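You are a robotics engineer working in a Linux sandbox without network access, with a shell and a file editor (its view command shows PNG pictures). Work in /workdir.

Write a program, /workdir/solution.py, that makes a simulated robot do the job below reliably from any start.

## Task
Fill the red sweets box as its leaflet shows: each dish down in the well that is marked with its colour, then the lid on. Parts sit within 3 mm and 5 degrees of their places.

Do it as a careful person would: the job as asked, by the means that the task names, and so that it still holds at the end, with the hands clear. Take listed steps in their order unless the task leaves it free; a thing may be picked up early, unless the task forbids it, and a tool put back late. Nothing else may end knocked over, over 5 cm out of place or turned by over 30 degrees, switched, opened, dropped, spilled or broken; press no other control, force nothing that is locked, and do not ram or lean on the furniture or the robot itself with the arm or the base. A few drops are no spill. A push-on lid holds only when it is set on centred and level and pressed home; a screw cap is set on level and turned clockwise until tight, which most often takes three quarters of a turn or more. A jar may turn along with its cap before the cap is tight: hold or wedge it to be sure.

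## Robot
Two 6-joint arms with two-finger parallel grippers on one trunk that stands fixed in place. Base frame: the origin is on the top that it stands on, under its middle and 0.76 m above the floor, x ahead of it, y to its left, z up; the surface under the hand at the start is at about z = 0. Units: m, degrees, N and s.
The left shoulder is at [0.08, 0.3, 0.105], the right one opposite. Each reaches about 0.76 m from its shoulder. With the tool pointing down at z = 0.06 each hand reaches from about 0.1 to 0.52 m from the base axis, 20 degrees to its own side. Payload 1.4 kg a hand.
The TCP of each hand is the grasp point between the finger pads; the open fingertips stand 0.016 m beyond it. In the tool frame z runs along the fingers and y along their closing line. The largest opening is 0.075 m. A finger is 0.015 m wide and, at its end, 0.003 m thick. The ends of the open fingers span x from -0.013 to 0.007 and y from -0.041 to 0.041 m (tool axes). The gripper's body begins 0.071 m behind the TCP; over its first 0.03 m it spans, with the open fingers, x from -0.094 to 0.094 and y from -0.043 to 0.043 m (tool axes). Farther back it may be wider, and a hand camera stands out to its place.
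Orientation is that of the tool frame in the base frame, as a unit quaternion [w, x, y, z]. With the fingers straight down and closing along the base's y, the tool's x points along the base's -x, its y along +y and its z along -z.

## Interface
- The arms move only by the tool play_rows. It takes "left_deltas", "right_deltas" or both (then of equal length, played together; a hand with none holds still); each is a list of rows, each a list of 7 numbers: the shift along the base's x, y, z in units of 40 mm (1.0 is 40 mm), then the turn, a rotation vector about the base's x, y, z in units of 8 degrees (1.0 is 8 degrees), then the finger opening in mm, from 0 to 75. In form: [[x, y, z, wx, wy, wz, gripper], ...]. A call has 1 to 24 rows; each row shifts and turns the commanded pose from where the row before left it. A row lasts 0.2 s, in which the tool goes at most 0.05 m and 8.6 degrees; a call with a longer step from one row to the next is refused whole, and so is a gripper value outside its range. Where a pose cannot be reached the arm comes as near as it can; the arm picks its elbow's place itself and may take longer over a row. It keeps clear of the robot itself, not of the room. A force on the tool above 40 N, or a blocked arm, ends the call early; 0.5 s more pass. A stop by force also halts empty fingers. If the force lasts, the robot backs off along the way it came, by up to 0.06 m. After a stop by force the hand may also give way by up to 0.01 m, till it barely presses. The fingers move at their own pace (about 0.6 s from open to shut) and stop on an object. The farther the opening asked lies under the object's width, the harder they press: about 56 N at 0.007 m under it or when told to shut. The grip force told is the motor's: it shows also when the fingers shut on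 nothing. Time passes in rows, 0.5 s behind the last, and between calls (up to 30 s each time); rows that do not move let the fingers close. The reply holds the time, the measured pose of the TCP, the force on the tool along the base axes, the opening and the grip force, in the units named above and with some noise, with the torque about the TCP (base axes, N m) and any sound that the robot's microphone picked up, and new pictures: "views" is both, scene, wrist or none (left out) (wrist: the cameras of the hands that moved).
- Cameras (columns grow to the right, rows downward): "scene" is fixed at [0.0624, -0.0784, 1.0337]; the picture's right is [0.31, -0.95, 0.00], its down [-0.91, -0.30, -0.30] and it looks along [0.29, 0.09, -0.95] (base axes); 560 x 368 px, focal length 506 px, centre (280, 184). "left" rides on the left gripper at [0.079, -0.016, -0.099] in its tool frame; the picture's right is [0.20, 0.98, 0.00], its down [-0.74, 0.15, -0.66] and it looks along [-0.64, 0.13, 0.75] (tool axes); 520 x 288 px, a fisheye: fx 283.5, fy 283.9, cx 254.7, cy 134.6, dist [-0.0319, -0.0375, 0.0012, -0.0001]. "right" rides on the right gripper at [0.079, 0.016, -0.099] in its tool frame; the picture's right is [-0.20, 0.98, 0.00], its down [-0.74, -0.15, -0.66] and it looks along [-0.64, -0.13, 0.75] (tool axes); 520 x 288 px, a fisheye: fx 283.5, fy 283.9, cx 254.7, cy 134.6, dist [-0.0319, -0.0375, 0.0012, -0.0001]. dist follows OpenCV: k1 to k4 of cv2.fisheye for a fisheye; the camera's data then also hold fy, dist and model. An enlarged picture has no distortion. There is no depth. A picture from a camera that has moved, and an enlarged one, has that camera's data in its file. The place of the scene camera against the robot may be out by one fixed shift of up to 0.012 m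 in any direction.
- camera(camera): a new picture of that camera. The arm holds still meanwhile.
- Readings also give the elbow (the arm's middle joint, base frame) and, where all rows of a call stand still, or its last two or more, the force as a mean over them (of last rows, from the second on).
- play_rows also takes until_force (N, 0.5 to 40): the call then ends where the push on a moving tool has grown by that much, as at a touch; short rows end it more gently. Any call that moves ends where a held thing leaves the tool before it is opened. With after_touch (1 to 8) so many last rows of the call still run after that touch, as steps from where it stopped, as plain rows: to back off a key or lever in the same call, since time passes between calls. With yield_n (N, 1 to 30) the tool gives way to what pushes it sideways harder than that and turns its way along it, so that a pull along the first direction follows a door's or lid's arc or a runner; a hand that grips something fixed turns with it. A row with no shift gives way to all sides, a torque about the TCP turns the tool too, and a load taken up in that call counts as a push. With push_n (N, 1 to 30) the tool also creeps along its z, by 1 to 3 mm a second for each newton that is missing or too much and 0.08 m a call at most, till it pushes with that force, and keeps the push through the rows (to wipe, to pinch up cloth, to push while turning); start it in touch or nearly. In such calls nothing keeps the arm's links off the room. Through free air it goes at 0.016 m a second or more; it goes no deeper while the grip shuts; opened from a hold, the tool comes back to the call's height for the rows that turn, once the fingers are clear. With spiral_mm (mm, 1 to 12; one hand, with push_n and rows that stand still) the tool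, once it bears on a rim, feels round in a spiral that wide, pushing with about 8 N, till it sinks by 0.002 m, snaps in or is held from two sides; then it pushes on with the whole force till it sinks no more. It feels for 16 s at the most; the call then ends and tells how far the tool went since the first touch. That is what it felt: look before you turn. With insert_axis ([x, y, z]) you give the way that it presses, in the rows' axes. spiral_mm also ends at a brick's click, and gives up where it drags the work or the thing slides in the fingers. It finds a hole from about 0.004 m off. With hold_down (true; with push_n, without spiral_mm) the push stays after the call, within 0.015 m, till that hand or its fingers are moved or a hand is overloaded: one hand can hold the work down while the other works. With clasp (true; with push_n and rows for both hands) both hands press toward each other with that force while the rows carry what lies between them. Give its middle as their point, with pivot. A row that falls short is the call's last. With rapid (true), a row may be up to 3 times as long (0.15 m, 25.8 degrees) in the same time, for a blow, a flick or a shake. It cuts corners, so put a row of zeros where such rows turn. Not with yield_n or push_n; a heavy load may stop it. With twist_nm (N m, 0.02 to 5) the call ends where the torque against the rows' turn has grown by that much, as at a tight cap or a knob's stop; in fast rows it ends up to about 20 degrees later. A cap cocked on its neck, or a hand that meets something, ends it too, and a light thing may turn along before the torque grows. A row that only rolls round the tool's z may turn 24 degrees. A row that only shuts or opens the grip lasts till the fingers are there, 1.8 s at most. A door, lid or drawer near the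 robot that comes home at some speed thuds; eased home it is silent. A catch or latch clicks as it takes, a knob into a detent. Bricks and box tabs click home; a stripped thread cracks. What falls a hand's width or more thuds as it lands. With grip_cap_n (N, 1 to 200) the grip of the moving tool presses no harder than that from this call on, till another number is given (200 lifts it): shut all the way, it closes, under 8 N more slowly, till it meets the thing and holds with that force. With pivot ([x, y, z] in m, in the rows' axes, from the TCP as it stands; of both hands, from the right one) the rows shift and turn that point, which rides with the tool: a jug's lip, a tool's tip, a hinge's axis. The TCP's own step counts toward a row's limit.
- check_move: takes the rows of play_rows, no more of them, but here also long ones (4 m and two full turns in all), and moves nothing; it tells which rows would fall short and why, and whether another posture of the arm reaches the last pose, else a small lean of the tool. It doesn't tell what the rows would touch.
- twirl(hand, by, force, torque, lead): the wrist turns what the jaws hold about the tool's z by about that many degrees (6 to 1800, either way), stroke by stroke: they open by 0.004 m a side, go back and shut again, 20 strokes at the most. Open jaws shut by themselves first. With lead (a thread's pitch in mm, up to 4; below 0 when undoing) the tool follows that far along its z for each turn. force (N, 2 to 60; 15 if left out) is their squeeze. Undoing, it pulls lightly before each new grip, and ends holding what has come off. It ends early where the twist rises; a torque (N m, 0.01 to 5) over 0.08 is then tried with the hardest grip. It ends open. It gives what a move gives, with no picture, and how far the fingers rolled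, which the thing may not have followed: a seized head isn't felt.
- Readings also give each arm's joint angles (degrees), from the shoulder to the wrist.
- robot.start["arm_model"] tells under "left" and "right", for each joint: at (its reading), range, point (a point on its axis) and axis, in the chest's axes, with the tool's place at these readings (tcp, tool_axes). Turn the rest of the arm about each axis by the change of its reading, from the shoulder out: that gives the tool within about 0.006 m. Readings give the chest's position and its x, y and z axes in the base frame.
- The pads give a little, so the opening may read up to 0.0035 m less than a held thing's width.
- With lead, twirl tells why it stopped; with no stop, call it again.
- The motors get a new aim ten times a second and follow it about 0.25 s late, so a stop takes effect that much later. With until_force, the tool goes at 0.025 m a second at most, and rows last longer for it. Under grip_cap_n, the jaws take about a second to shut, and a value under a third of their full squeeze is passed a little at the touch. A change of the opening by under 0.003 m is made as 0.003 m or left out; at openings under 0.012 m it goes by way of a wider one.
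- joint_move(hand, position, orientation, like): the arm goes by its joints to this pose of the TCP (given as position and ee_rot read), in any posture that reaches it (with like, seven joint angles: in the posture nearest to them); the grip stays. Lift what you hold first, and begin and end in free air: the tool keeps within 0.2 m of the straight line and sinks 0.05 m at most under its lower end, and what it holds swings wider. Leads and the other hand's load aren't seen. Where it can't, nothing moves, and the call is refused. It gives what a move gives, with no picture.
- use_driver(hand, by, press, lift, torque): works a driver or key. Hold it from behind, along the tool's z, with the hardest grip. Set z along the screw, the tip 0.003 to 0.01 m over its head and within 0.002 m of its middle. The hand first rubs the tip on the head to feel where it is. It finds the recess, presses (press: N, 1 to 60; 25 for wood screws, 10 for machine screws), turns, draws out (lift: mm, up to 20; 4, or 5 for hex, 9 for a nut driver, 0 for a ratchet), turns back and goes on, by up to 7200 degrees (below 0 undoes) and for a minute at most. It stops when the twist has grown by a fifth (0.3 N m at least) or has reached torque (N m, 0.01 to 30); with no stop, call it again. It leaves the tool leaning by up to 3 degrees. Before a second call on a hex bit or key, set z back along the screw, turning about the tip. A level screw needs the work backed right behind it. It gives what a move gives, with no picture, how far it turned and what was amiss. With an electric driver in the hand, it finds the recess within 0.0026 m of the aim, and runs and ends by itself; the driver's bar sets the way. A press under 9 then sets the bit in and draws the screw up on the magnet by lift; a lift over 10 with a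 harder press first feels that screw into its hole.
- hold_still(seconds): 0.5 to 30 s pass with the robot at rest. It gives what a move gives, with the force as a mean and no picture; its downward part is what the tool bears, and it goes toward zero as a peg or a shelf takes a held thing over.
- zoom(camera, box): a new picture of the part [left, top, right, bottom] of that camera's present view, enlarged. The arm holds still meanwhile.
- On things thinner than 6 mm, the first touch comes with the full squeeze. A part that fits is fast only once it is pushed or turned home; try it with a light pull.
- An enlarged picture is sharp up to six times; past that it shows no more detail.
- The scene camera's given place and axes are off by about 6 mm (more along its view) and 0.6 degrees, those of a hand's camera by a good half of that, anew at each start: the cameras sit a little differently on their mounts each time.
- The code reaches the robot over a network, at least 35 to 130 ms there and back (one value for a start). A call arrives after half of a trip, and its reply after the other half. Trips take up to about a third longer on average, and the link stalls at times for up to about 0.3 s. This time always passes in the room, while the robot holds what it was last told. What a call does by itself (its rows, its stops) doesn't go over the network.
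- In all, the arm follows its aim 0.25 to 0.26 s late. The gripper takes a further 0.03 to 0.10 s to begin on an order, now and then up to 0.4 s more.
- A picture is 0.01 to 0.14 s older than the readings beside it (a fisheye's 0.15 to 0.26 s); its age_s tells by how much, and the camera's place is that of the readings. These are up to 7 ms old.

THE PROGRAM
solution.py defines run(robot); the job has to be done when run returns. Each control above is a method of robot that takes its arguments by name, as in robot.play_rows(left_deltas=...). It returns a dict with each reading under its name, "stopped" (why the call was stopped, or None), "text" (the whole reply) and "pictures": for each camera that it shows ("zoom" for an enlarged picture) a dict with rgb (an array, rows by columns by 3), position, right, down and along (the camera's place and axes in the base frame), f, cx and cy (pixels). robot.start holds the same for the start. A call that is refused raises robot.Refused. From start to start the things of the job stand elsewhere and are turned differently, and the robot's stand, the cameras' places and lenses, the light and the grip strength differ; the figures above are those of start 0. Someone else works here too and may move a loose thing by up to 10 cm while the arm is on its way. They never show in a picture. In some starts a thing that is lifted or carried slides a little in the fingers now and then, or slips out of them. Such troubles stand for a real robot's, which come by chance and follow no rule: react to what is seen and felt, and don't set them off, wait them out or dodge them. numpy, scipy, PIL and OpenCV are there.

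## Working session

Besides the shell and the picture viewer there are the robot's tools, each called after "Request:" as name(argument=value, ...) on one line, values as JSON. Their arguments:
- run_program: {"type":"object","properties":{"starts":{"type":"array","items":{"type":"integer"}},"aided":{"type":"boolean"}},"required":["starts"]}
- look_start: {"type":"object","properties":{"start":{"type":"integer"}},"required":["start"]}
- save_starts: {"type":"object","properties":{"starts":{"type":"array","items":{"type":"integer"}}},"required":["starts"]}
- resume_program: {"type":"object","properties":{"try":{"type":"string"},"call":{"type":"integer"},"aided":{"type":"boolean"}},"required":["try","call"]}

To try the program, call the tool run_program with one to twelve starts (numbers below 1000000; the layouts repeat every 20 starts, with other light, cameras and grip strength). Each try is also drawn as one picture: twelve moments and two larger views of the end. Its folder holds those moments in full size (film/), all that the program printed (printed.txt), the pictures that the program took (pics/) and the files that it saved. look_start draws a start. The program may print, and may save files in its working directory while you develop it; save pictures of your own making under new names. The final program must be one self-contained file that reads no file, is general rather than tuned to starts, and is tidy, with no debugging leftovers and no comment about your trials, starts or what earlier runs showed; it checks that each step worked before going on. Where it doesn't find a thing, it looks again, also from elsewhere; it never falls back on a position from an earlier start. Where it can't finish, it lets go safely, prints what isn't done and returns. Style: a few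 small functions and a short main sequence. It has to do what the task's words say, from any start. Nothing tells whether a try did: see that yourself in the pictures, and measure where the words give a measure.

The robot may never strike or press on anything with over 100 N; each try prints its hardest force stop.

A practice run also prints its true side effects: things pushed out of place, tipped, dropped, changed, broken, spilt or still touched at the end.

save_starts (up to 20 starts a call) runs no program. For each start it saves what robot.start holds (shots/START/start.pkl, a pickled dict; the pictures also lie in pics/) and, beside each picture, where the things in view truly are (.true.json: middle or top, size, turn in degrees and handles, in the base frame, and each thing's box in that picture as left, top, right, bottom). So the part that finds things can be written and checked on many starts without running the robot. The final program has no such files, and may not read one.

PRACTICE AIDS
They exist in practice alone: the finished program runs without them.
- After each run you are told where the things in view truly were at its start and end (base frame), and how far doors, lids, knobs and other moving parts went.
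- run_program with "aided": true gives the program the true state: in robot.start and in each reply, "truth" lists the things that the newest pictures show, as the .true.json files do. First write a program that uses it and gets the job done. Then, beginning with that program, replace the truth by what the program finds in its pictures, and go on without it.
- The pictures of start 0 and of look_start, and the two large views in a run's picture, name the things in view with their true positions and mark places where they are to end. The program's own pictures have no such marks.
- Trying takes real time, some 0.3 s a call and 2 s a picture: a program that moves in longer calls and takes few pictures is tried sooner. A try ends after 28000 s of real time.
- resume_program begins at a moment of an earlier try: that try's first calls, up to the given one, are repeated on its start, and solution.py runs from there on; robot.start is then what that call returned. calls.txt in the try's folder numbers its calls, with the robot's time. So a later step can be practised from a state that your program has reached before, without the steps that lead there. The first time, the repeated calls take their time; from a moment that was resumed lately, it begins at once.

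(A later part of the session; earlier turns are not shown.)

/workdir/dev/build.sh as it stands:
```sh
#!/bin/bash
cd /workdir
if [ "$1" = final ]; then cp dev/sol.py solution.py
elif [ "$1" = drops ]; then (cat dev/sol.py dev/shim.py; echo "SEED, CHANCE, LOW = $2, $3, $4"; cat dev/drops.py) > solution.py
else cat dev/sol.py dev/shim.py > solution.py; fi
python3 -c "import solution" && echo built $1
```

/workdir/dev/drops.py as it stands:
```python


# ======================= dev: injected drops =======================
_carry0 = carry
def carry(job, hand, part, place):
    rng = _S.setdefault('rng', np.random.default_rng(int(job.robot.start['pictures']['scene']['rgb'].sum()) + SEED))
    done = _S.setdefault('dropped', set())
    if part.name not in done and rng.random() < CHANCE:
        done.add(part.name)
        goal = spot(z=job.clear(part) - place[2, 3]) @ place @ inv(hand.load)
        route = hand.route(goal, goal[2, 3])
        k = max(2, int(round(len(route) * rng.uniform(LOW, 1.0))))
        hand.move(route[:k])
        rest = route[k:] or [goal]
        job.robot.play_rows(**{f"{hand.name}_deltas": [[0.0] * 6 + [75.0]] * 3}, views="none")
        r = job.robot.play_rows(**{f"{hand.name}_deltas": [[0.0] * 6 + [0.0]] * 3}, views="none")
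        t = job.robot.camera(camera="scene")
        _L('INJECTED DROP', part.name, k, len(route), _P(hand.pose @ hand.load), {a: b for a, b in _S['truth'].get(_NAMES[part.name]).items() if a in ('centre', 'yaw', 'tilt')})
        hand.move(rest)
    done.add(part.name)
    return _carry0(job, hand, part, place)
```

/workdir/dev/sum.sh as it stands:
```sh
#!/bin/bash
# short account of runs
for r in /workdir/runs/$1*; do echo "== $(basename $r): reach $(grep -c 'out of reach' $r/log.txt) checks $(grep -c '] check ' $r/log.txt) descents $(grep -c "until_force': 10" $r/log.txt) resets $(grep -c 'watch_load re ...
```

```bash
cd /workdir; ls runs | grep -E "^01[6-9]"; ls runs/019_* | head -20; grep -h "INJECTED" runs/01[6-9]_*/*.txt | head -3; for r in runs/01[6-9]_*; do echo $r $(head -c 300 $r/printed.txt | tr '\n' ';'); done
```

```text
016_start3
017_start3
018_start3
019_start0
019_start1
019_start2
019_start3
019_start4
019_start5
019_start6
019_start7
runs/019_start0:
calls.txt
film
film.png
pics
printed.txt
solution.py

runs/019_start1:
calls.txt
film
film.png
pics
printed.txt
solution.py

runs/019_start2:
calls.txt
film
film.png
runs/016_start3 0 0 -10 0.143 row 3: the arm would meet the robot's body; short by 0.006 m [ 0. 120. 61. 0.];0 0 0 0.165 row 3: the arm would meet the robot's body; short by 0.007 m [ 0. 122. 55. -0.];0 0 10 0.19 row 3: the arm would meet the robot's body; short by 0.004 m [ 0. 125. 47. -0.];0 0 20 0.042
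runs/017_start3 0 0 -50 0.072 [ 0. 116. 76. 0.];0 0 -40 0.072 [ 0. 121. 73. 0.];0 0 -30 0.072 [ 0. 125. 70. 0.];0 0 -20 0.072 [ 0. 129. 68. 0.];0 0 -10 0.143 the arm would meet the [ 0. 120. 61. 0.];0 0 0 0.166 the arm would meet the [ 0. 122. 55. -0.];0 15 -50 0.072 [ 10. 117. 76.
runs/018_start3
runs/019_start0 P r 0.111 b 16 roll -85 checks 29 direct True askew 15 aslant 0 lean 30 margin 0.005;P r 0.128 b -18 roll -63 checks 2 direct True askew 0 aslant 0 lean 10 margin 0.005;P r 0.128 b 27 roll -25 checks 6 direct True askew 0 aslant 0 lean 20 margin 0.005;P r 0.125 b -16 roll -84 checks 9 direct True as
runs/019_start1 P r 0.125 b 39 roll -40 checks 7 direct True askew 0 aslant 0 lean 20 margin 0.005;P r 0.119 b -30 roll 69 checks 4 direct True askew 0 aslant 0 lean 20 margin 0.005;P r 0.112 b -39 roll 82 checks 11 direct True askew 0 aslant 0 lean 40 margin 0.005;P r 0.123 b -46 roll 82 checks 9 direct True askew
runs/019_start2 P r 0.112 b -39 roll 19 checks 2 direct True askew 0 aslant 0 lean 10 margin 0.005;P r 0.125 b 27 roll 87 checks 13 direct False askew 0 aslant 0 lean 30 margin 0.005;P r 0.128 b 25 roll 64 checks 1 direct True askew 0 aslant 0 lean 10 margin 0.005;P r 0.130 b -38 roll -21 checks 3 direct True askew
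runs/019_start3 P r 0.119 b 8 roll 25 checks 1 direct True askew 0 aslant 0 lean 10 margin 0.005;P r 0.112 b 40 roll -59 checks 6 direct True askew 0 aslant 0 lean 20 margin 0.005;P r 0.129 b 52 roll 43 checks 12 direct True askew -15 aslant 0 lean 10 margin 0.005;P r 0.125 b -14 roll 8 checks 5 direct True askew 0
runs/019_start4 P r 0.120 b 21 roll -14 checks 30 direct False askew -0 aslant 15 lean 20 margin 0.005;P r 0.121 b 15 roll -84 checks 10 direct True askew 0 aslant 0 lean 40 margin 0.005;P r 0.120 b -7 roll 54 checks 1 direct True askew 0 aslant 0 lean 10 margin 0.005;P r 0.112 b -25 roll -29 checks 30 direct False
runs/019_start5 P r 0.110 b -22 roll 50 checks 1 direct True askew 0 aslant 0 lean 10 margin 0.005;P r 0.125 b 1 roll 34 checks 1 direct True askew 0 aslant 0 lean 10 margin 0.005;P r 0.124 b -19 roll 83 checks 9 direct True askew 0 aslant 0 lean 30 margin 0.005;P r 0.116 b -24 roll 2 checks 8 direct True askew 15
runs/019_start6 P r 0.107 b -2 roll 19 checks 5 direct True askew 0 aslant 0 lean 20 margin 0.005;P r 0.119 b -15 roll 46 checks 1 direct True askew 0 aslant 0 lean -0 margin 0.005;P r 0.114 b 6 roll 33 checks 1 direct True askew 0 aslant 0 lean -0 margin 0.005;P r 0.122 b -32 roll 83 checks 13 direct False askew 0
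runs/019_start7 P r 0.130 b 24 roll 39 checks 1 direct True askew 0 aslant 0 lean 10 margin 0.005;P r 0.113 b 15 roll 18 checks 2 direct True askew 0 aslant 0 lean 10 margin 0.005;P r 0.118 b -30 roll -73 checks 15 direct True askew 15 aslant 0 lean 10 margin 0.005;P r 0.113 b 19 roll 79 checks 19 direct True askew
```

```bash
cd /workdir; grep -H "INJECTED" runs/*/log.txt | sed -E 's/runs.([^/]*).log.txt: *\[[0-9]* [0-9]*s\] INJECTED DROP/\1/' | sed -E 's/ tilt [^)]*\)/)/' | cut -c1-150
```

```text
014_start0 red 6 8 (396.4,58.1,72.5 yaw 46.8) {'centre': [0.432, 0.109, 0.028], 'yaw': -29.0, 'tilt': 90}
014_start12 orange 13 15 (291.4,8.3,71.6 yaw -165.4) {'centre': [0.292, 0.011, 0.037], 'yaw': 105.0, 'tilt': 4}
014_start12 green 9 9 (242.9,350.7,69.7 yaw -179.9) {'centre': [0.228, 0.339, 0.015], 'yaw': 72.0, 'tilt': 0}
014_start12 yellow 14 14 (383.4,-57.2,68.9 yaw -59.8) {'centre': [0.387, -0.056, 0.027], 'yaw': -150.0, 'tilt': 0}
014_start12 brown 13 13 (324.8,-59.3,71.1 yaw -119.7) {'centre': [0.323, -0.055, 0.027], 'yaw': 150.0, 'tilt': 0}
014_start12 lid 9 11 (343.9,-37.7,81.9 yaw 49.1) {'centre': [0.334, -0.046, 0.072], 'yaw': -39.0, 'tilt': 17}
014_start14 red 6 8 (400.0,81.2,71.4 yaw 45.0) {'centre': [0.444, 0.12, 0.028], 'yaw': -32.0, 'tilt': 90}
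014_start16 brown 5 7 (178.0,132.8,71.2 yaw 49.2) {'centre': [0.183, 0.145, 0.015], 'yaw': -37.0, 'tilt': 0}
014_start16 pink 9 9 (344.1,18.8,69.0 yaw 3.9) {'centre': [0.358, -0.001, 0.049], 'yaw': -72.0, 'tilt': 63}
014_start17 orange 12 15 (300.8,27.9,71.1 yaw -150.8) {'centre': [0.298, 0.024, 0.037], 'yaw': 116.0, 'tilt': 14}
014_start17 green 14 14 (317.1,56.2,74.6 yaw 117.8) {'centre': [0.319, 0.059, 0.032], 'yaw': 27.0, 'tilt': 12}
014_start17 yellow 7 14 (426.2,151.0,71.1 yaw -33.9) {'centre': [0.427, 0.15, 0.015], 'yaw': -127.0, 'tilt': 0}
014_start17 brown 10 13 (321.2,20.3,69.8 yaw -95.3) {'centre': [0.314, 0.008, 0.057], 'yaw': 170.0, 'tilt': 0}
014_start17 pink 8 8 (362.0,0.1,68.4 yaw 57.3) {'centre': [0.358, -0.002, 0.047], 'yaw': -50.0, 'tilt': 42}
014_start18 white 6 8 (175.3,106.5,72.7 yaw -105.1) {'centre': [0.173, 0.101, 0.015], 'yaw': 167.0, 'tilt': 0}
014_start18 orange 8 10 (265.6,-1.2,72.0 yaw -170.3) {'centre': [0.217, -0.005, 0.028], 'yaw': 88.0, 'tilt': 90}
014_start19 white 7 10 (346.6,12.1,73.6 yaw 7.6) {'centre': [0.356, 0.005, 0.039], 'yaw': -36.0, 'tilt': 36}
014_start25 red 4 8 (430.0,131.0,69.0 yaw 15.4) {'centre': [0.435, 0.138, 0.015], 'yaw': -66.0, 'tilt': 0}
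014_start25 white 8 11 (349.4,27.8,71.1 yaw 4.3) {'centre': [0.35, 0.009, 0.042], 'yaw': -60.0, 'tilt': 30}
```

```bash
cd /workdir; cp dev/sol.py dev/sol_v7.py; dev/build.sh
```

```text
built
```

Request:
run_program(starts=[200,202,203,204,205,207,211,213,216,217,218,219])

```text
start 200: the program ran to its end; ended at 486 s after 395 calls; force stops 0; side effects: none; picture: runs/024_start200/film.png
truly, at the start (base frame, m): sweets box base middle [0.359, -0.008, 0.011], turned -91.0 degrees; coconut dish middle [0.18, 0.171, 0.015], turned -92.0 degrees; melon seed dish middle [0.432, 0.192, 0.015], turned -90.0 degrees; winter melon dish middle [0.184, 0.3, 0.015], turned -23.0 degrees; kumquat dish middle [0.344, 0.194, 0.015], turned -83.0 degrees; tamarind dish middle [0.305, 0.362, 0.015], turned -108.0 degrees; ginger dish middle [0.411, 0.327, 0.015], turned -82.0 degrees; lotus seed dish middle [0.174, 0.019, 0.023], turned -61.0 degrees; sweets box lid middle [0.255, -0.298, 0.041], turned -81.0 degrees; sweets box leaflet middle [0.608, 0.108, 0.133], turned -88.0 degrees; dining chair middle [0.55, 0.403, -0.342], turned 0.0 degrees
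truly, at the end (base frame, m): sweets box base middle [0.359, -0.008, 0.011], turned -91.0 degrees; coconut dish middle [0.424, -0.011, 0.027], turned -91.0 degrees; melon seed dish middle [0.392, 0.047, 0.027], turned -31.0 degrees; winter melon dish middle [0.329, 0.049, 0.027], turned 29.0 degrees; kumquat dish middle [0.295, -0.007, 0.027], turned 89.0 degrees; tamarind dish middle [0.326, -0.063, 0.027], turned 149.0 degrees; ginger dish middle [0.39, -0.065, 0.027], turned -151.0 degrees; lotus seed dish middle [0.359, -0.009, 0.035], turned -151.0 degrees; sweets box lid middle [0.358, -0.009, 0.053], turned -31.0 degrees
The box is filled and closed.
calls 395 cpu 71

start 202: the program ran to its end; ended at 444 s after 473 calls; force stops 0; side effects: none; picture: runs/024_start202/film.png
truly, at the start (base frame, m): sweets box base middle [0.355, 0.0, 0.011], turned -90.0 degrees; coconut dish middle [0.261, 0.204, 0.015], turned -83.0 degrees; melon seed dish middle [0.412, 0.202, 0.015], turned -90.0 degrees; winter melon dish middle [0.155, 0.228, 0.015], turned -84.0 degrees; kumquat dish middle [0.157, 0.043, 0.015], turned 85.0 degrees; tamarind dish middle [0.254, 0.351, 0.015], turned -118.0 degrees; ginger dish middle [0.478, 0.336, 0.015], turned -72.0 degrees; lotus seed dish middle [0.47, -0.165, 0.023], turned -80.0 degrees; sweets box lid middle [0.311, -0.308, 0.041], turned -93.0 degrees; sweets box leaflet middle [0.639, 0.113, 0.133], turned -91.0 degrees; dining chair middle [0.55, 0.403, -0.342], turned 0.0 degrees
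truly, at the end (base frame, m): sweets box base middle [0.355, 0.0, 0.011], turned -90.0 degrees; coconut dish middle [0.419, 0.0, 0.027], turned -89.0 degrees; melon seed dish middle [0.387, 0.055, 0.027], turned -30.0 degrees; winter melon dish middle [0.323, 0.055, 0.027], turned 31.0 degrees; kumquat dish middle [0.291, -0.001, 0.027], turned 90.0 degrees; tamarind dish middle [0.322, -0.055, 0.027], turned 150.0 degrees; ginger dish middle [0.387, -0.056, 0.027], turned -150.0 degrees; lotus seed dish middle [0.354, 0.0, 0.035], turned -90.0 degrees; sweets box lid middle [0.355, -0.001, 0.053], turned -30.0 degrees
orange: it slipped out of the fingers
green: the fingers do not get round it
green: no hand reaches it
The box is filled and closed.
calls 473 cpu 54

start 203: the program ran to its end; ended at 348 s after 283 calls; force stops 0; side effects: none; picture: runs/024_start203/film.png
truly, at the start (base frame, m): sweets box base middle [0.307, 0.005, 0.011], turned -4.0 degrees; coconut dish middle [0.205, 0.2, 0.015], turned -92.0 degrees; melon seed dish middle [0.448, 0.199, 0.015], turned -84.0 degrees; winter melon dish middle [0.193, 0.319, 0.015], turned 157.0 degrees; kumquat dish middle [0.339, 0.2, 0.015], turned -85.0 degrees; tamarind dish middle [0.332, 0.33, 0.015], turned -67.0 degrees; ginger dish middle [0.433, 0.351, 0.015], turned -77.0 degrees; lotus seed dish middle [0.492, -0.165, 0.023], turned -84.0 degrees; sweets box lid middle [0.301, -0.318, 0.041], turned -95.0 degrees; sweets box leaflet middle [0.614, 0.115, 0.133], turned -89.0 degrees
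truly, at the end (base frame, m): sweets box base middle [0.307, 0.005, 0.011], turned -4.0 degrees; coconut dish middle [0.312, 0.07, 0.027], turned -4.0 degrees; melon seed dish middle [0.254, 0.041, 0.027], turned 56.0 degrees; winter melon dish middle [0.249, -0.022, 0.027], turned 116.0 degrees; kumquat dish middle [0.303, -0.059, 0.027], turned 176.0 degrees; tamarind dish middle [0.36, -0.031, 0.027], turned -124.0 degrees; ginger dish middle [0.364, 0.034, 0.027], turned -64.0 degrees; lotus seed dish middle [0.307, 0.006, 0.035], turned -64.0 degrees; sweets box lid middle [0.306, 0.005, 0.053], turned -64.0 degrees
green: it slipped out of the fingers
The box is filled and closed.
calls 283 cpu 36

start 204: the program ran to its end; ended at 332 s after 306 calls; force stops 0; side effects: none; picture: runs/024_start204/film.png
truly, at the start (base frame, m): sweets box base middle [0.355, 0.0, 0.011], turned -90.0 degrees; coconut dish middle [0.169, 0.092, 0.015], turned -32.0 degrees; melon seed dish middle [0.455, 0.198, 0.015], turned -95.0 degrees; winter melon dish middle [0.17, 0.305, 0.015], turned -93.0 degrees; kumquat dish middle [0.289, 0.201, 0.015], turned -107.0 degrees; tamarind dish middle [0.33, 0.353, 0.015], turned -91.0 degrees; ginger dish middle [0.445, 0.365, 0.015], turned -85.0 degrees; lotus seed dish middle [0.47, -0.165, 0.023], turned -80.0 degrees; sweets box lid middle [0.319, -0.277, 0.041], turned -88.0 degrees; sweets box leaflet middle [0.615, 0.065, 0.133], turned -90.0 degrees
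truly, at the end (base frame, m): sweets box base middle [0.355, 0.0, 0.011], turned -90.0 degrees; coconut dish middle [0.419, 0.0, 0.027], turned -90.0 degrees; melon seed dish middle [0.387, 0.055, 0.027], turned -29.0 degrees; winter melon dish middle [0.323, 0.055, 0.027], turned 30.0 degrees; kumquat dish middle [0.291, 0.0, 0.027], turned 90.0 degrees; tamarind dish middle [0.323, -0.055, 0.027], turned 150.0 degrees; ginger dish middle [0.387, -0.055, 0.027], turned -150.0 degrees; lotus seed dish middle [0.356, 0.0, 0.035], turned -90.0 degrees; sweets box lid middle [0.354, 0.0, 0.053], turned -30.0 degrees
green: the fingers do not get round it
The box is filled and closed.
calls 306 cpu 42

start 205: the program ran to its end; ended at 348 s after 269 calls; force stops 0; side effects: none; picture: runs/024_start205/film.png
truly, at the start (base frame, m): sweets box base middle [0.355, 0.0, 0.011], turned -90.0 degrees; coconut dish middle [0.139, 0.106, 0.015], turned -70.0 degrees; melon seed dish middle [0.466, 0.195, 0.015], turned -100.0 degrees; winter melon dish middle [0.203, 0.342, 0.015], turned 4.0 degrees; kumquat dish middle [0.348, 0.202, 0.015], turned -79.0 degrees; tamarind dish middle [0.349, 0.334, 0.015], turned -74.0 degrees; ginger dish middle [0.46, 0.34, 0.015], turned -102.0 degrees; lotus seed dish middle [0.47, -0.165, 0.023], turned -80.0 degrees; sweets box lid middle [0.293, -0.311, 0.041], turned -106.0 degrees; sweets box leaflet middle [0.62, 0.036, 0.133], turned -91.0 degrees; dining chair middle [0.55, 0.403, -0.342], turned 0.0 degrees
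truly, at the end (base frame, m): sweets box base middle [0.355, 0.0, 0.011], turned -90.0 degrees; coconut dish middle [0.418, 0.0, 0.027], turned -90.0 degrees; melon seed dish middle [0.387, 0.056, 0.027], turned -30.0 degrees; winter melon dish middle [0.323, 0.056, 0.027], turned 30.0 degrees; kumquat dish middle [0.29, 0.0, 0.027], turned 90.0 degrees; tamarind dish middle [0.322, -0.055, 0.027], turned 150.0 degrees; ginger dish middle [0.387, -0.056, 0.027], turned -150.0 degrees; lotus seed dish middle [0.354, 0.0, 0.035], turned -90.0 degrees; sweets box lid middle [0.354, 0.0, 0.053], turned -30.0 degrees
The box is filled and closed.
calls 269 cpu 38

start 207: the program ran to its end; ended at 464 s after 327 calls; force stops 0; side effects: none; picture: runs/024_start207/film.png
truly, at the start (base frame, m): sweets box base middle [0.355, 0.0, 0.011], turned -90.0 degrees; coconut dish middle [0.213, 0.269, 0.015], turned -163.0 degrees; melon seed dish middle [0.441, 0.191, 0.015], turned -86.0 degrees; winter melon dish middle [0.173, 0.384, 0.015], turned -159.0 degrees; kumquat dish middle [0.364, 0.207, 0.015], turned -89.0 degrees; tamarind dish middle [0.339, 0.348, 0.015], turned -94.0 degrees; ginger dish middle [0.491, 0.352, 0.015], turned -105.0 degrees; lotus seed dish middle [0.471, -0.165, 0.023], turned -81.0 degrees; sweets box lid middle [0.302, -0.291, 0.041], turned -97.0 degrees; sweets box leaflet middle [0.626, 0.024, 0.133], turned -92.0 degrees
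truly, at the end (base frame, m): sweets box base middle [0.355, 0.0, 0.011], turned -90.0 degrees; coconut dish middle [0.419, 0.0, 0.027], turned -90.0 degrees; melon seed dish middle [0.387, 0.056, 0.027], turned -30.0 degrees; winter melon dish middle [0.323, 0.056, 0.027], turned 30.0 degrees; kumquat dish middle [0.29, 0.0, 0.027], turned 90.0 degrees; tamarind dish middle [0.322, -0.055, 0.027], turned 150.0 degrees; ginger dish middle [0.387, -0.055, 0.027], turned -150.0 degrees; lotus seed dish middle [0.354, 0.0, 0.035], turned -90.0 degrees; sweets box lid middle [0.354, -0.001, 0.053], turned -30.0 degrees
The box is filled and closed.
calls 327 cpu 67

start 211: the program ran to its end; ended at 380 s after 303 calls; force stops 0; side effects: none; picture: runs/024_start211/film.png
truly, at the start (base frame, m): sweets box base middle [0.355, 0.0, 0.011], turned -90.0 degrees; coconut dish middle [0.179, 0.113, 0.015], turned -8.0 degrees; melon seed dish middle [0.45, 0.206, 0.015], turned -89.0 degrees; winter melon dish middle [0.265, 0.325, 0.015], turned -90.0 degrees; kumquat dish middle [0.345, 0.204, 0.015], turned -87.0 degrees; tamarind dish middle [0.167, 0.231, 0.015], turned 69.0 degrees; ginger dish middle [0.51, 0.348, 0.015], turned -87.0 degrees; lotus seed dish middle [0.47, -0.165, 0.023], turned -80.0 degrees; sweets box lid middle [0.237, -0.278, 0.041], turned -95.0 degrees; sweets box leaflet middle [0.622, 0.047, 0.133], turned -88.0 degrees
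truly, at the end (base frame, m): sweets box base middle [0.355, 0.0, 0.011], turned -90.0 degrees; coconut dish middle [0.419, 0.0, 0.027], turned -89.0 degrees; melon seed dish middle [0.387, 0.056, 0.027], turned -30.0 degrees; winter melon dish middle [0.323, 0.056, 0.027], turned 30.0 degrees; kumquat dish middle [0.291, -0.001, 0.027], turned 90.0 degrees; tamarind dish middle [0.322, -0.055, 0.027], turned 150.0 degrees; ginger dish middle [0.386, -0.056, 0.027], turned -150.0 degrees; lotus seed dish middle [0.354, 0.0, 0.035], turned -90.0 degrees; sweets box lid middle [0.355, -0.001, 0.053], turned -90.0 degrees
The box is filled and closed.
calls 303 cpu 56

start 213: the program ran to its end; ended at 359 s after 289 calls; force stops 0; side effects: none; picture: runs/024_start213/film.png
truly, at the start (base frame, m): sweets box base middle [0.355, 0.0, 0.011], turned -90.0 degrees; coconut dish middle [0.152, 0.05, 0.015], turned -159.0 degrees; melon seed dish middle [0.437, 0.197, 0.015], turned -99.0 degrees; winter melon dish middle [0.233, 0.281, 0.015], turned -103.0 degrees; kumquat dish middle [0.355, 0.19, 0.015], turned -88.0 degrees; tamarind dish middle [0.352, 0.346, 0.015], turned -103.0 degrees; ginger dish middle [0.503, 0.328, 0.015], turned -71.0 degrees; lotus seed dish middle [0.47, -0.165, 0.023], turned -80.0 degrees; sweets box lid middle [0.284, -0.295, 0.041], turned -97.0 degrees; sweets box leaflet middle [0.628, 0.022, 0.133], turned -90.0 degrees; dining chair middle [0.55, 0.403, -0.342], turned 0.0 degrees
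truly, at the end (base frame, m): sweets box base middle [0.355, 0.0, 0.011], turned -90.0 degrees; coconut dish middle [0.419, 0.0, 0.027], turned -90.0 degrees; melon seed dish middle [0.387, 0.056, 0.027], turned -30.0 degrees; winter melon dish middle [0.323, 0.056, 0.027], turned 30.0 degrees; kumquat dish middle [0.291, 0.0, 0.027], turned 90.0 degrees; tamarind dish middle [0.322, -0.055, 0.027], turned 150.0 degrees; ginger dish middle [0.386, -0.056, 0.027], turned -150.0 degrees; lotus seed dish middle [0.355, 0.0, 0.035], turned -90.0 degrees; sweets box lid middle [0.354, 0.0, 0.053], turned -30.0 degrees
red: it is not where it was
orange: it slipped out of the fingers
The box is filled and closed.
calls 289 cpu 41

start 216: the program ran to its end; ended at 535 s after 397 calls; force stops 0; side effects: none; picture: runs/024_start216/film.png
truly, at the start (base frame, m): sweets box base middle [0.355, 0.0, 0.011], turned -90.0 degrees; coconut dish middle [0.171, 0.031, 0.015], turned -80.0 degrees; melon seed dish middle [0.471, 0.201, 0.015], turned -91.0 degrees; winter melon dish middle [0.265, 0.325, 0.015], turned -90.0 degrees; kumquat dish middle [0.366, 0.225, 0.015], turned -91.0 degrees; tamarind dish middle [0.179, 0.256, 0.015], turned -73.0 degrees; ginger dish middle [0.525, 0.345, 0.015], turned -103.0 degrees; lotus seed dish middle [0.47, -0.165, 0.023], turned -80.0 degrees; sweets box lid middle [0.312, -0.297, 0.041], turned -87.0 degrees; sweets box leaflet middle [0.63, 0.047, 0.133], turned -92.0 degrees
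truly, at the end (base frame, m): sweets box base middle [0.355, 0.0, 0.011], turned -90.0 degrees; coconut dish middle [0.418, 0.0, 0.027], turned -90.0 degrees; melon seed dish middle [0.387, 0.056, 0.027], turned -30.0 degrees; winter melon dish middle [0.323, 0.056, 0.027], turned 30.0 degrees; kumquat dish middle [0.29, 0.0, 0.027], turned 90.0 degrees; tamarind dish middle [0.322, -0.055, 0.027], turned 150.0 degrees; ginger dish middle [0.387, -0.056, 0.027], turned -150.0 degrees; lotus seed dish middle [0.355, 0.001, 0.035], turned -90.0 degrees; sweets box lid middle [0.354, 0.0, 0.053], turned -30.0 degrees
red: it slipped out of the fingers
lid: it is not where it was
The box is filled and closed.
calls 397 cpu 73

start 217: the program ran to its end; ended at 326 s after 264 calls; force stops 0; side effects: none; picture: runs/024_start217/film.png
truly, at the start (base frame, m): sweets box base middle [0.355, 0.0, 0.011], turned -90.0 degrees; coconut dish middle [0.16, 0.171, 0.015], turned -89.0 degrees; melon seed dish middle [0.442, 0.198, 0.015], turned -83.0 degrees; winter melon dish middle [0.202, 0.358, 0.015], turned -174.0 degrees; kumquat dish middle [0.342, 0.196, 0.015], turned -96.0 degrees; tamarind dish middle [0.311, 0.335, 0.015], turned -86.0 degrees; ginger dish middle [0.501, 0.329, 0.015], turned -103.0 degrees; lotus seed dish middle [0.47, -0.165, 0.023], turned -80.0 degrees; sweets box lid middle [0.308, -0.295, 0.041], turned -91.0 degrees; sweets box leaflet middle [0.622, 0.044, 0.133], turned -92.0 degrees
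truly, at the end (base frame, m): sweets box base middle [0.355, 0.0, 0.011], turned -90.0 degrees; coconut dish middle [0.419, 0.0, 0.027], turned -91.0 degrees; melon seed dish middle [0.387, 0.056, 0.027], turned -30.0 degrees; winter melon dish middle [0.323, 0.056, 0.027], turned 30.0 degrees; kumquat dish middle [0.29, 0.0, 0.027], turned 90.0 degrees; tamarind dish middle [0.322, -0.055, 0.027], turned 150.0 degrees; ginger dish middle [0.387, -0.056, 0.027], turned -150.0 degrees; lotus seed dish middle [0.354, 0.0, 0.035], turned -90.0 degrees; sweets box lid middle [0.355, 0.001, 0.053], turned -31.0 degrees
The box is filled and closed.
calls 264 cpu 39

start 218: the program ran to its end; ended at 375 s after 281 calls; force stops 0; side effects: none; picture: runs/024_start218/film.png
truly, at the start (base frame, m): sweets box base middle [0.355, 0.0, 0.011], turned -90.0 degrees; coconut dish middle [0.149, 0.129, 0.015], turned 108.0 degrees; melon seed dish middle [0.465, 0.193, 0.015], turned -94.0 degrees; winter melon dish middle [0.213, 0.273, 0.015], turned -70.0 degrees; kumquat dish middle [0.145, -0.019, 0.015], turned -177.0 degrees; tamarind dish middle [0.346, 0.223, 0.015], turned -76.0 degrees; ginger dish middle [0.523, 0.349, 0.015], turned -104.0 degrees; lotus seed dish middle [0.415, -0.201, 0.023], turned -84.0 degrees; sweets box lid middle [0.253, -0.271, 0.041], turned 89.0 degrees; sweets box leaflet middle [0.63, 0.04, 0.133], turned -88.0 degrees
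truly, at the end (base frame, m): sweets box base middle [0.355, 0.0, 0.011], turned -90.0 degrees; coconut dish middle [0.419, 0.0, 0.027], turned -90.0 degrees; melon seed dish middle [0.387, 0.056, 0.027], turned -30.0 degrees; winter melon dish middle [0.323, 0.056, 0.027], turned 30.0 degrees; kumquat dish middle [0.29, 0.0, 0.027], turned 90.0 degrees; tamarind dish middle [0.323, -0.055, 0.027], turned 150.0 degrees; ginger dish middle [0.387, -0.056, 0.027], turned -150.0 degrees; lotus seed dish middle [0.355, 0.0, 0.035], turned -90.0 degrees; sweets box lid middle [0.355, -0.001, 0.053], turned 150.0 degrees
orange: it is not where it was
The box is filled and closed.
calls 281 cpu 40

start 219: the program ran to its end; ended at 351 s after 252 calls; force stops 0; side effects: none; picture: runs/024_start219/film.png
truly, at the start (base frame, m): sweets box base middle [0.355, 0.0, 0.011], turned -90.0 degrees; coconut dish middle [0.163, 0.04, 0.015], turned -65.0 degrees; melon seed dish middle [0.429, 0.196, 0.015], turned -98.0 degrees; winter melon dish middle [0.189, 0.339, 0.015], turned -115.0 degrees; kumquat dish middle [0.189, 0.203, 0.015], turned -95.0 degrees; tamarind dish middle [0.343, 0.332, 0.015], turned -94.0 degrees; ginger dish middle [0.529, 0.33, 0.015], turned -78.0 degrees; lotus seed dish middle [0.47, -0.165, 0.023], turned -80.0 degrees; sweets box lid middle [0.285, -0.311, 0.041], turned -109.0 degrees; sweets box leaflet middle [0.619, 0.02, 0.133], turned -90.0 degrees
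truly, at the end (base frame, m): sweets box base middle [0.355, 0.0, 0.011], turned -90.0 degrees; coconut dish middle [0.419, 0.0, 0.027], turned -89.0 degrees; melon seed dish middle [0.387, 0.056, 0.027], turned -30.0 degrees; winter melon dish middle [0.322, 0.056, 0.027], turned 30.0 degrees; kumquat dish middle [0.291, 0.0, 0.027], turned 90.0 degrees; tamarind dish middle [0.322, -0.055, 0.027], turned 150.0 degrees; ginger dish middle [0.387, -0.056, 0.027], turned -150.0 degrees; lotus seed dish middle [0.354, 0.0, 0.035], turned -90.0 degrees; sweets box lid middle [0.354, 0.001, 0.053], turned -90.0 degrees
The box is filled and closed.
calls 252 cpu 36
```

```bash
cd /workdir; dev/sum.sh 024 110 | grep -v "< find"; grep -E "< bring|< plan|< study" runs/024_start200/log.txt | sed 's/^ *//' | cut -c1-130 | head -40
```

```text
== 024_start200: reach 0 checks 42 descents 8 resets 11 picks 9
== 024_start202: reach 2 checks 150 descents 8 resets 11 picks 11
[86 108s] ! SETBACK bring it slipped out of the fingers
[149 191s] ! SETBACK bring the fingers do not get round it
[271 219s] ! SETBACK bring no hand reaches it
== 024_start203: reach 0 checks 11 descents 8 resets 10 picks 10
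[113 143s] ! SETBACK bring it slipped out of the fingers
== 024_start204: reach 1 checks 36 descents 8 resets 12 picks 10
[119 138s] ! SETBACK bring the fingers do not get round it
== 024_start205: reach 0 checks 5 descents 8 resets 10 picks 9
== 024_start207: reach 1 checks 0 descents 8 resets 9 picks 9
== 024_start211: reach 0 checks 4 descents 8 resets 9 picks 9
== 024_start213: reach 0 checks 0 descents 8 resets 11 picks 11
[27 50s] ! SETBACK bring it is not where it was
[103 135s] ! SETBACK bring it slipped out of the fingers
== 024_start216: reach 0 checks 0 descents 8 resets 12 picks 10
[51 91s] ! SETBACK bring it slipped out of the fingers
[314 416s] ! SETBACK find_again it is not where it was
[314 416s] ! SETBACK bring it is not where it was
== 024_start217: reach 0 checks 4 descents 8 resets 11 picks 9
== 024_start218: reach 0 checks 0 descents 8 resets 10 picks 11
[100 150s] ! SETBACK bring it is not where it was
== 024_start219: reach 0 checks 0 descents 8 resets 10 picks 9
[55 98s] < study_box (None, array([-1.9,  1.9,  0. ]), -2.5, array([  82.6,   16.4, -105.1]), array([0., 0., 0.]), [60, 0, 180, 12
[60 112s] < study_box (None, array([3.2, 4.5, 0. ]), -5.3, array([ 75.3, -15.6, -95.9]), array([0., 0., 0.]), [60, 0, 180, 120, -6
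[61 112s] < plan left direct=True grasp yaw -90 lean -10 goal (32.2,55.7,12.0 yaw 60.0 tilt 0.0,0.0)
[64 116s] < plan left direct=True grasp yaw -90 lean -10 goal (32.2,55.7,12.0 yaw 60.0 tilt 0.0,0.0)
[97 142s] < bring ('red', '(0.2,-0.1,0.0 yaw 0.1 tilt 0.0,0.0)')
[100 150s] < plan right direct=True grasp yaw 90 lean -10 goal (64.3,0.0,12.0 yaw 0.0 tilt 0.0,0.0)
[113 180s] < plan right direct=True grasp yaw 90 lean -20 goal (64.3,0.0,12.0 yaw 0.0 tilt 0.0,0.0)
[142 211s] < bring ('white', '(0.2,-0.5,0.0 yaw 0.1 tilt 0.0,0.0)')
[145 219s] < plan left direct=False grasp yaw -90 lean 10 goal (245.0,150.0,0.0 yaw -30.0 tilt 0.0,0.0)
[149 225s] < plan left direct=True grasp yaw 90 lean -0 goal (-64.3,0.0,12.0 yaw 180.0 tilt 0.0,0.0)
[176 257s] < bring ('orange', '(-1.1,-0.4,0.0 yaw -0.1 tilt 0.0,0.0)')
[194 257s] < plan left direct=False grasp yaw -75 lean 20 goal (210.0,150.0,0.0 yaw 120.0 tilt 0.0,0.0)
[220 263s] < plan left direct=False grasp yaw -105 lean 30 goal (245.0,200.0,0.0 yaw 150.0 tilt 0.0,0.0)
[234 286s] < bring ('green', 'None')
[235 286s] < plan left direct=True grasp yaw -90 lean 10 goal (-32.1,55.7,12.0 yaw 120.0 tilt 0.0,0.0)
[258 306s] < bring ('green', '(0.3,-1.3,0.0 yaw 0.1 tilt 0.0,0.0)')
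[259 306s] < plan left direct=True grasp yaw -90 lean 20 goal (32.2,-55.7,12.0 yaw -60.0 tilt 0.0,0.0)
[262 311s] < plan left direct=True grasp yaw -90 lean 20 goal (32.2,-55.7,12.0 yaw -60.0 tilt 0.0,0.0)
[290 338s] < bring ('yellow', '(-0.9,0.5,0.0 yaw 0.0 tilt 0.0,0.0)')
[291 338s] < plan left direct=True grasp yaw 90 lean -10 goal (-32.2,-55.7,12.0 yaw -120.0 tilt 0.0,0.0)
[295 347s] < plan left direct=True grasp yaw 90 lean -10 goal (-32.2,-55.7,12.0 yaw -120.0 tilt 0.0,0.0)
[321 371s] < bring ('brown', '(-1.0,0.2,0.0 yaw -0.2 tilt 0.0,0.0)')
[322 371s] < plan left direct=True grasp yaw -90 lean 10 goal (0.0,0.0,12.0 yaw -60.0 tilt 0.0,0.0)
[341 412s] < plan left direct=True grasp yaw -30 lean -0 goal (0.0,0.0,12.0 yaw -120.0 tilt 0.0,0.0)
[367 442s] < bring ('pink', '(0.7,0.3,0.0 yaw -119.8 tilt 0.0,0.0)')
[370 451s] < plan right direct=True grasp yaw -15 lean -10 goal (0.0,0.0,12.0 yaw 60.0 tilt 0.0,0.0)
[393 478s] < bring ('lid', '(0.6,1.0,0.0 yaw 59.8 tilt 0.0,0.0)')
```

```bash
cd /workdir; n=$(grep -n "> bring green" runs/024_start202/log.txt | head -1 | cut -d: -f1); sed -n "$n,\$p" runs/024_start202/log.txt | grep -v "] check row" | sed 's/^ *//' | cut -c1-200 | sed -E 's/F \[[^]]*\] gap [0-9.]*//' | head -42
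```

```text
[125 151s] > bring green
[126 157s] right 24 rows d [ -61.3 -405.5   45.3] [  -1.     0.4 -124.1] -> [ 222.2 -411.2  145.8]   
[127 159s] right 7 rows d [-102.8  -38.5    0. ] [  0.1  -0.3 -30. ] -> [ 120.4 -450.8  145.7]   
[128 159s] check left hand would fall short: row 8, 9 (row 8: the arm would meet the robot's body; short by 0.023 m and 0.0 degrees; no clear postu
[129 159s] check left hand would fall short: row 8, 9 (row 8: the arm would meet the robot's body; short by 0.017 m and 0.0 degrees; no clear postu
[130 159s] check left hand would fall short: row 8, 9 (row 8: the arm would meet the robot's body; short by 0.022 m and 0.0 degrees; no clear postu
[131 159s] check left hand would fall short: row 8, 9 (row 8: the arm would meet the robot's body; short by 0.039 m and 0.0 degrees; no clear postu
[132 159s] check left hand would fall short: row 4, 5, 6 (row 4: the arm would meet the robot's body; short by 0.029 m and 2.0 degrees; no clear po
[133 159s] check left hand would fall short: row 7, 8 (row 7: the arm would meet the robot's body; short by 0.051 m and 0.0 degrees; no clear postu
[134 159s] check left hand would fall short: row 8, 9 (row 8: the arm would meet the robot's body; short by 0.006 m and 0.0 degrees; no clear postu
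[135 159s] < plan right direct=False grasp yaw 90 lean -30 goal (210.0,150.0,0.0 yaw 0.0 tilt 0.0,0.0)
[136 165s] right 24 rows d [ 37.6 324.8 -17. ] [-6.9 -9.6 77.8] -> [ 157.5 -126.1  129.1]   
[137 169s] right 19 rows d [ -3.6 290.  -43. ] [14.  -8.6 88.1] -> [155.2 163.9  87.4]   
[138 169s] sight green True (152.8,237.7,4.4 yaw 0.8 tilt 0.9,2.5) shares 0.24 0.83 0.71 0.83 0.57  
[139 175s] right 24 rows d [  58.4 -339.3   56.3] [ -13.7   12.4 -108.6] -> [ 213.1 -174.7  142.5]   
[140 179s] right 18 rows d [ -93.6 -274.6    0. ] [  6.8   5.8 -56.9] -> [ 120.5 -450.4  141.5]   
[141 179s] check left hand would fall short: row 8, 9 (row 8: the arm would meet the robot's body; short by 0.036 m and 0.0 degrees; no clear postu
[142 179s] < plan left direct=True grasp yaw -90 lean 10 goal (-32.1,55.7,12.0 yaw 120.0 tilt 0.0,0.0)
[143 185s] left 24 rows d [ 115.4 -244.9  -15.2] [   0.8    8.1 -152.5] -> [236.2 203.4 131.7]   
[144 187s] left 5 rows d [-81.2  34.8 -18. ] [ 0.5  0.1 -7.3] -> [155.8 239.7 115.3]   
[145 187s] sight green True (145.8,222.0,-2.7 yaw 3.6 tilt -0.2,1.4) shares 0.34 0.99 0.99 0.66 0.34  
[145 187s] is_it green True rim 0.98 1.00 [-0.31, 0.57, -0.02]
[145 187s] > pick_up 
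[145 187s] > steer 
[146 187s] sight green True (147.1,220.7,-2.5 yaw 3.6 tilt -0.3,1.2) shares 1.00  
[147 189s] left 2 rows d [ -8.3 -16.3 -48.2] [-1.  -2.1  3.2] -> [147.  224.3  67.3]  {'until_force': 15} 
[148 189s] sight green True (148.0,220.0,-2.6 yaw 3.7 tilt -0.1,1.1) shares 0.95  
[149 191s] left 2 rows d [  1.4  -1.6 -30.2] [-0.2 -0.2 -0.1] -> [148.  222.5  49. ]  {'until_force': 12}  left hand out of reach, approached as far as the arm can: row 2 (r
[149 191s] ! SETBACK pick_up the fingers do not get round it
[149 191s] ! SETBACK bring the fingers do not get round it
[149 191s] > bring green
[150 191s] check left hand would fall short: row 3, 4 (row 3: the arm would meet the robot's body; short by 0.016 m and 0.0 degrees; no clear postu
[151 191s] check left hand would fall short: row 3, 4 (row 3: the arm would meet the robot's body; short by 0.032 m and 0.0 degrees; no clear postu
[152 191s] check left hand would fall short: row 3, 4 (row 3: the arm would meet the robot's body; short by 0.012 m and 0.0 degrees; no clear postu
[153 191s] check left hand would fall short: row 3, 4 (row 3: the arm would meet the robot's body; short by 0.052 m and 0.0 degrees; no clear postu
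[154 191s] check left hand would fall short: row 7, 8, 9 (row 7: the arm would meet the robot's body; short by 0.024 m and 4.0 degrees; no clear po
[155 191s] check left hand would fall short: row 3, 4 (row 3: the arm would meet the robot's body; short by 0.061 m and 0.0 degrees; no clear postu
[156 191s] check left hand would fall short: row 3, 4 (row 3: the arm would meet the robot's body; short by 0.007 m and 0.0 degrees; no clear postu
[157 197s] left 24 rows d [ 14.8 249.1  98.1] [ -3.3  -5.7 127.7] -> [161.6 471.  145.6]   
[158 198s] left 6 rows d [-42.8 -21.6   0. ] [ 0.8 -1.4 28.4] -> [119.6 450.9 146.4]   
[159 198s] check right hand would fall short: row 11 (row 11: the arm would meet the robot's body; short by 0.005 m and 0.0 degrees; no clear postu
[160 198s] check left hand would fall short: row 4, 5, 6 (row 4: the arm would meet the robot's body; short by 0.035 m and 2.0 degrees; no clear po
```

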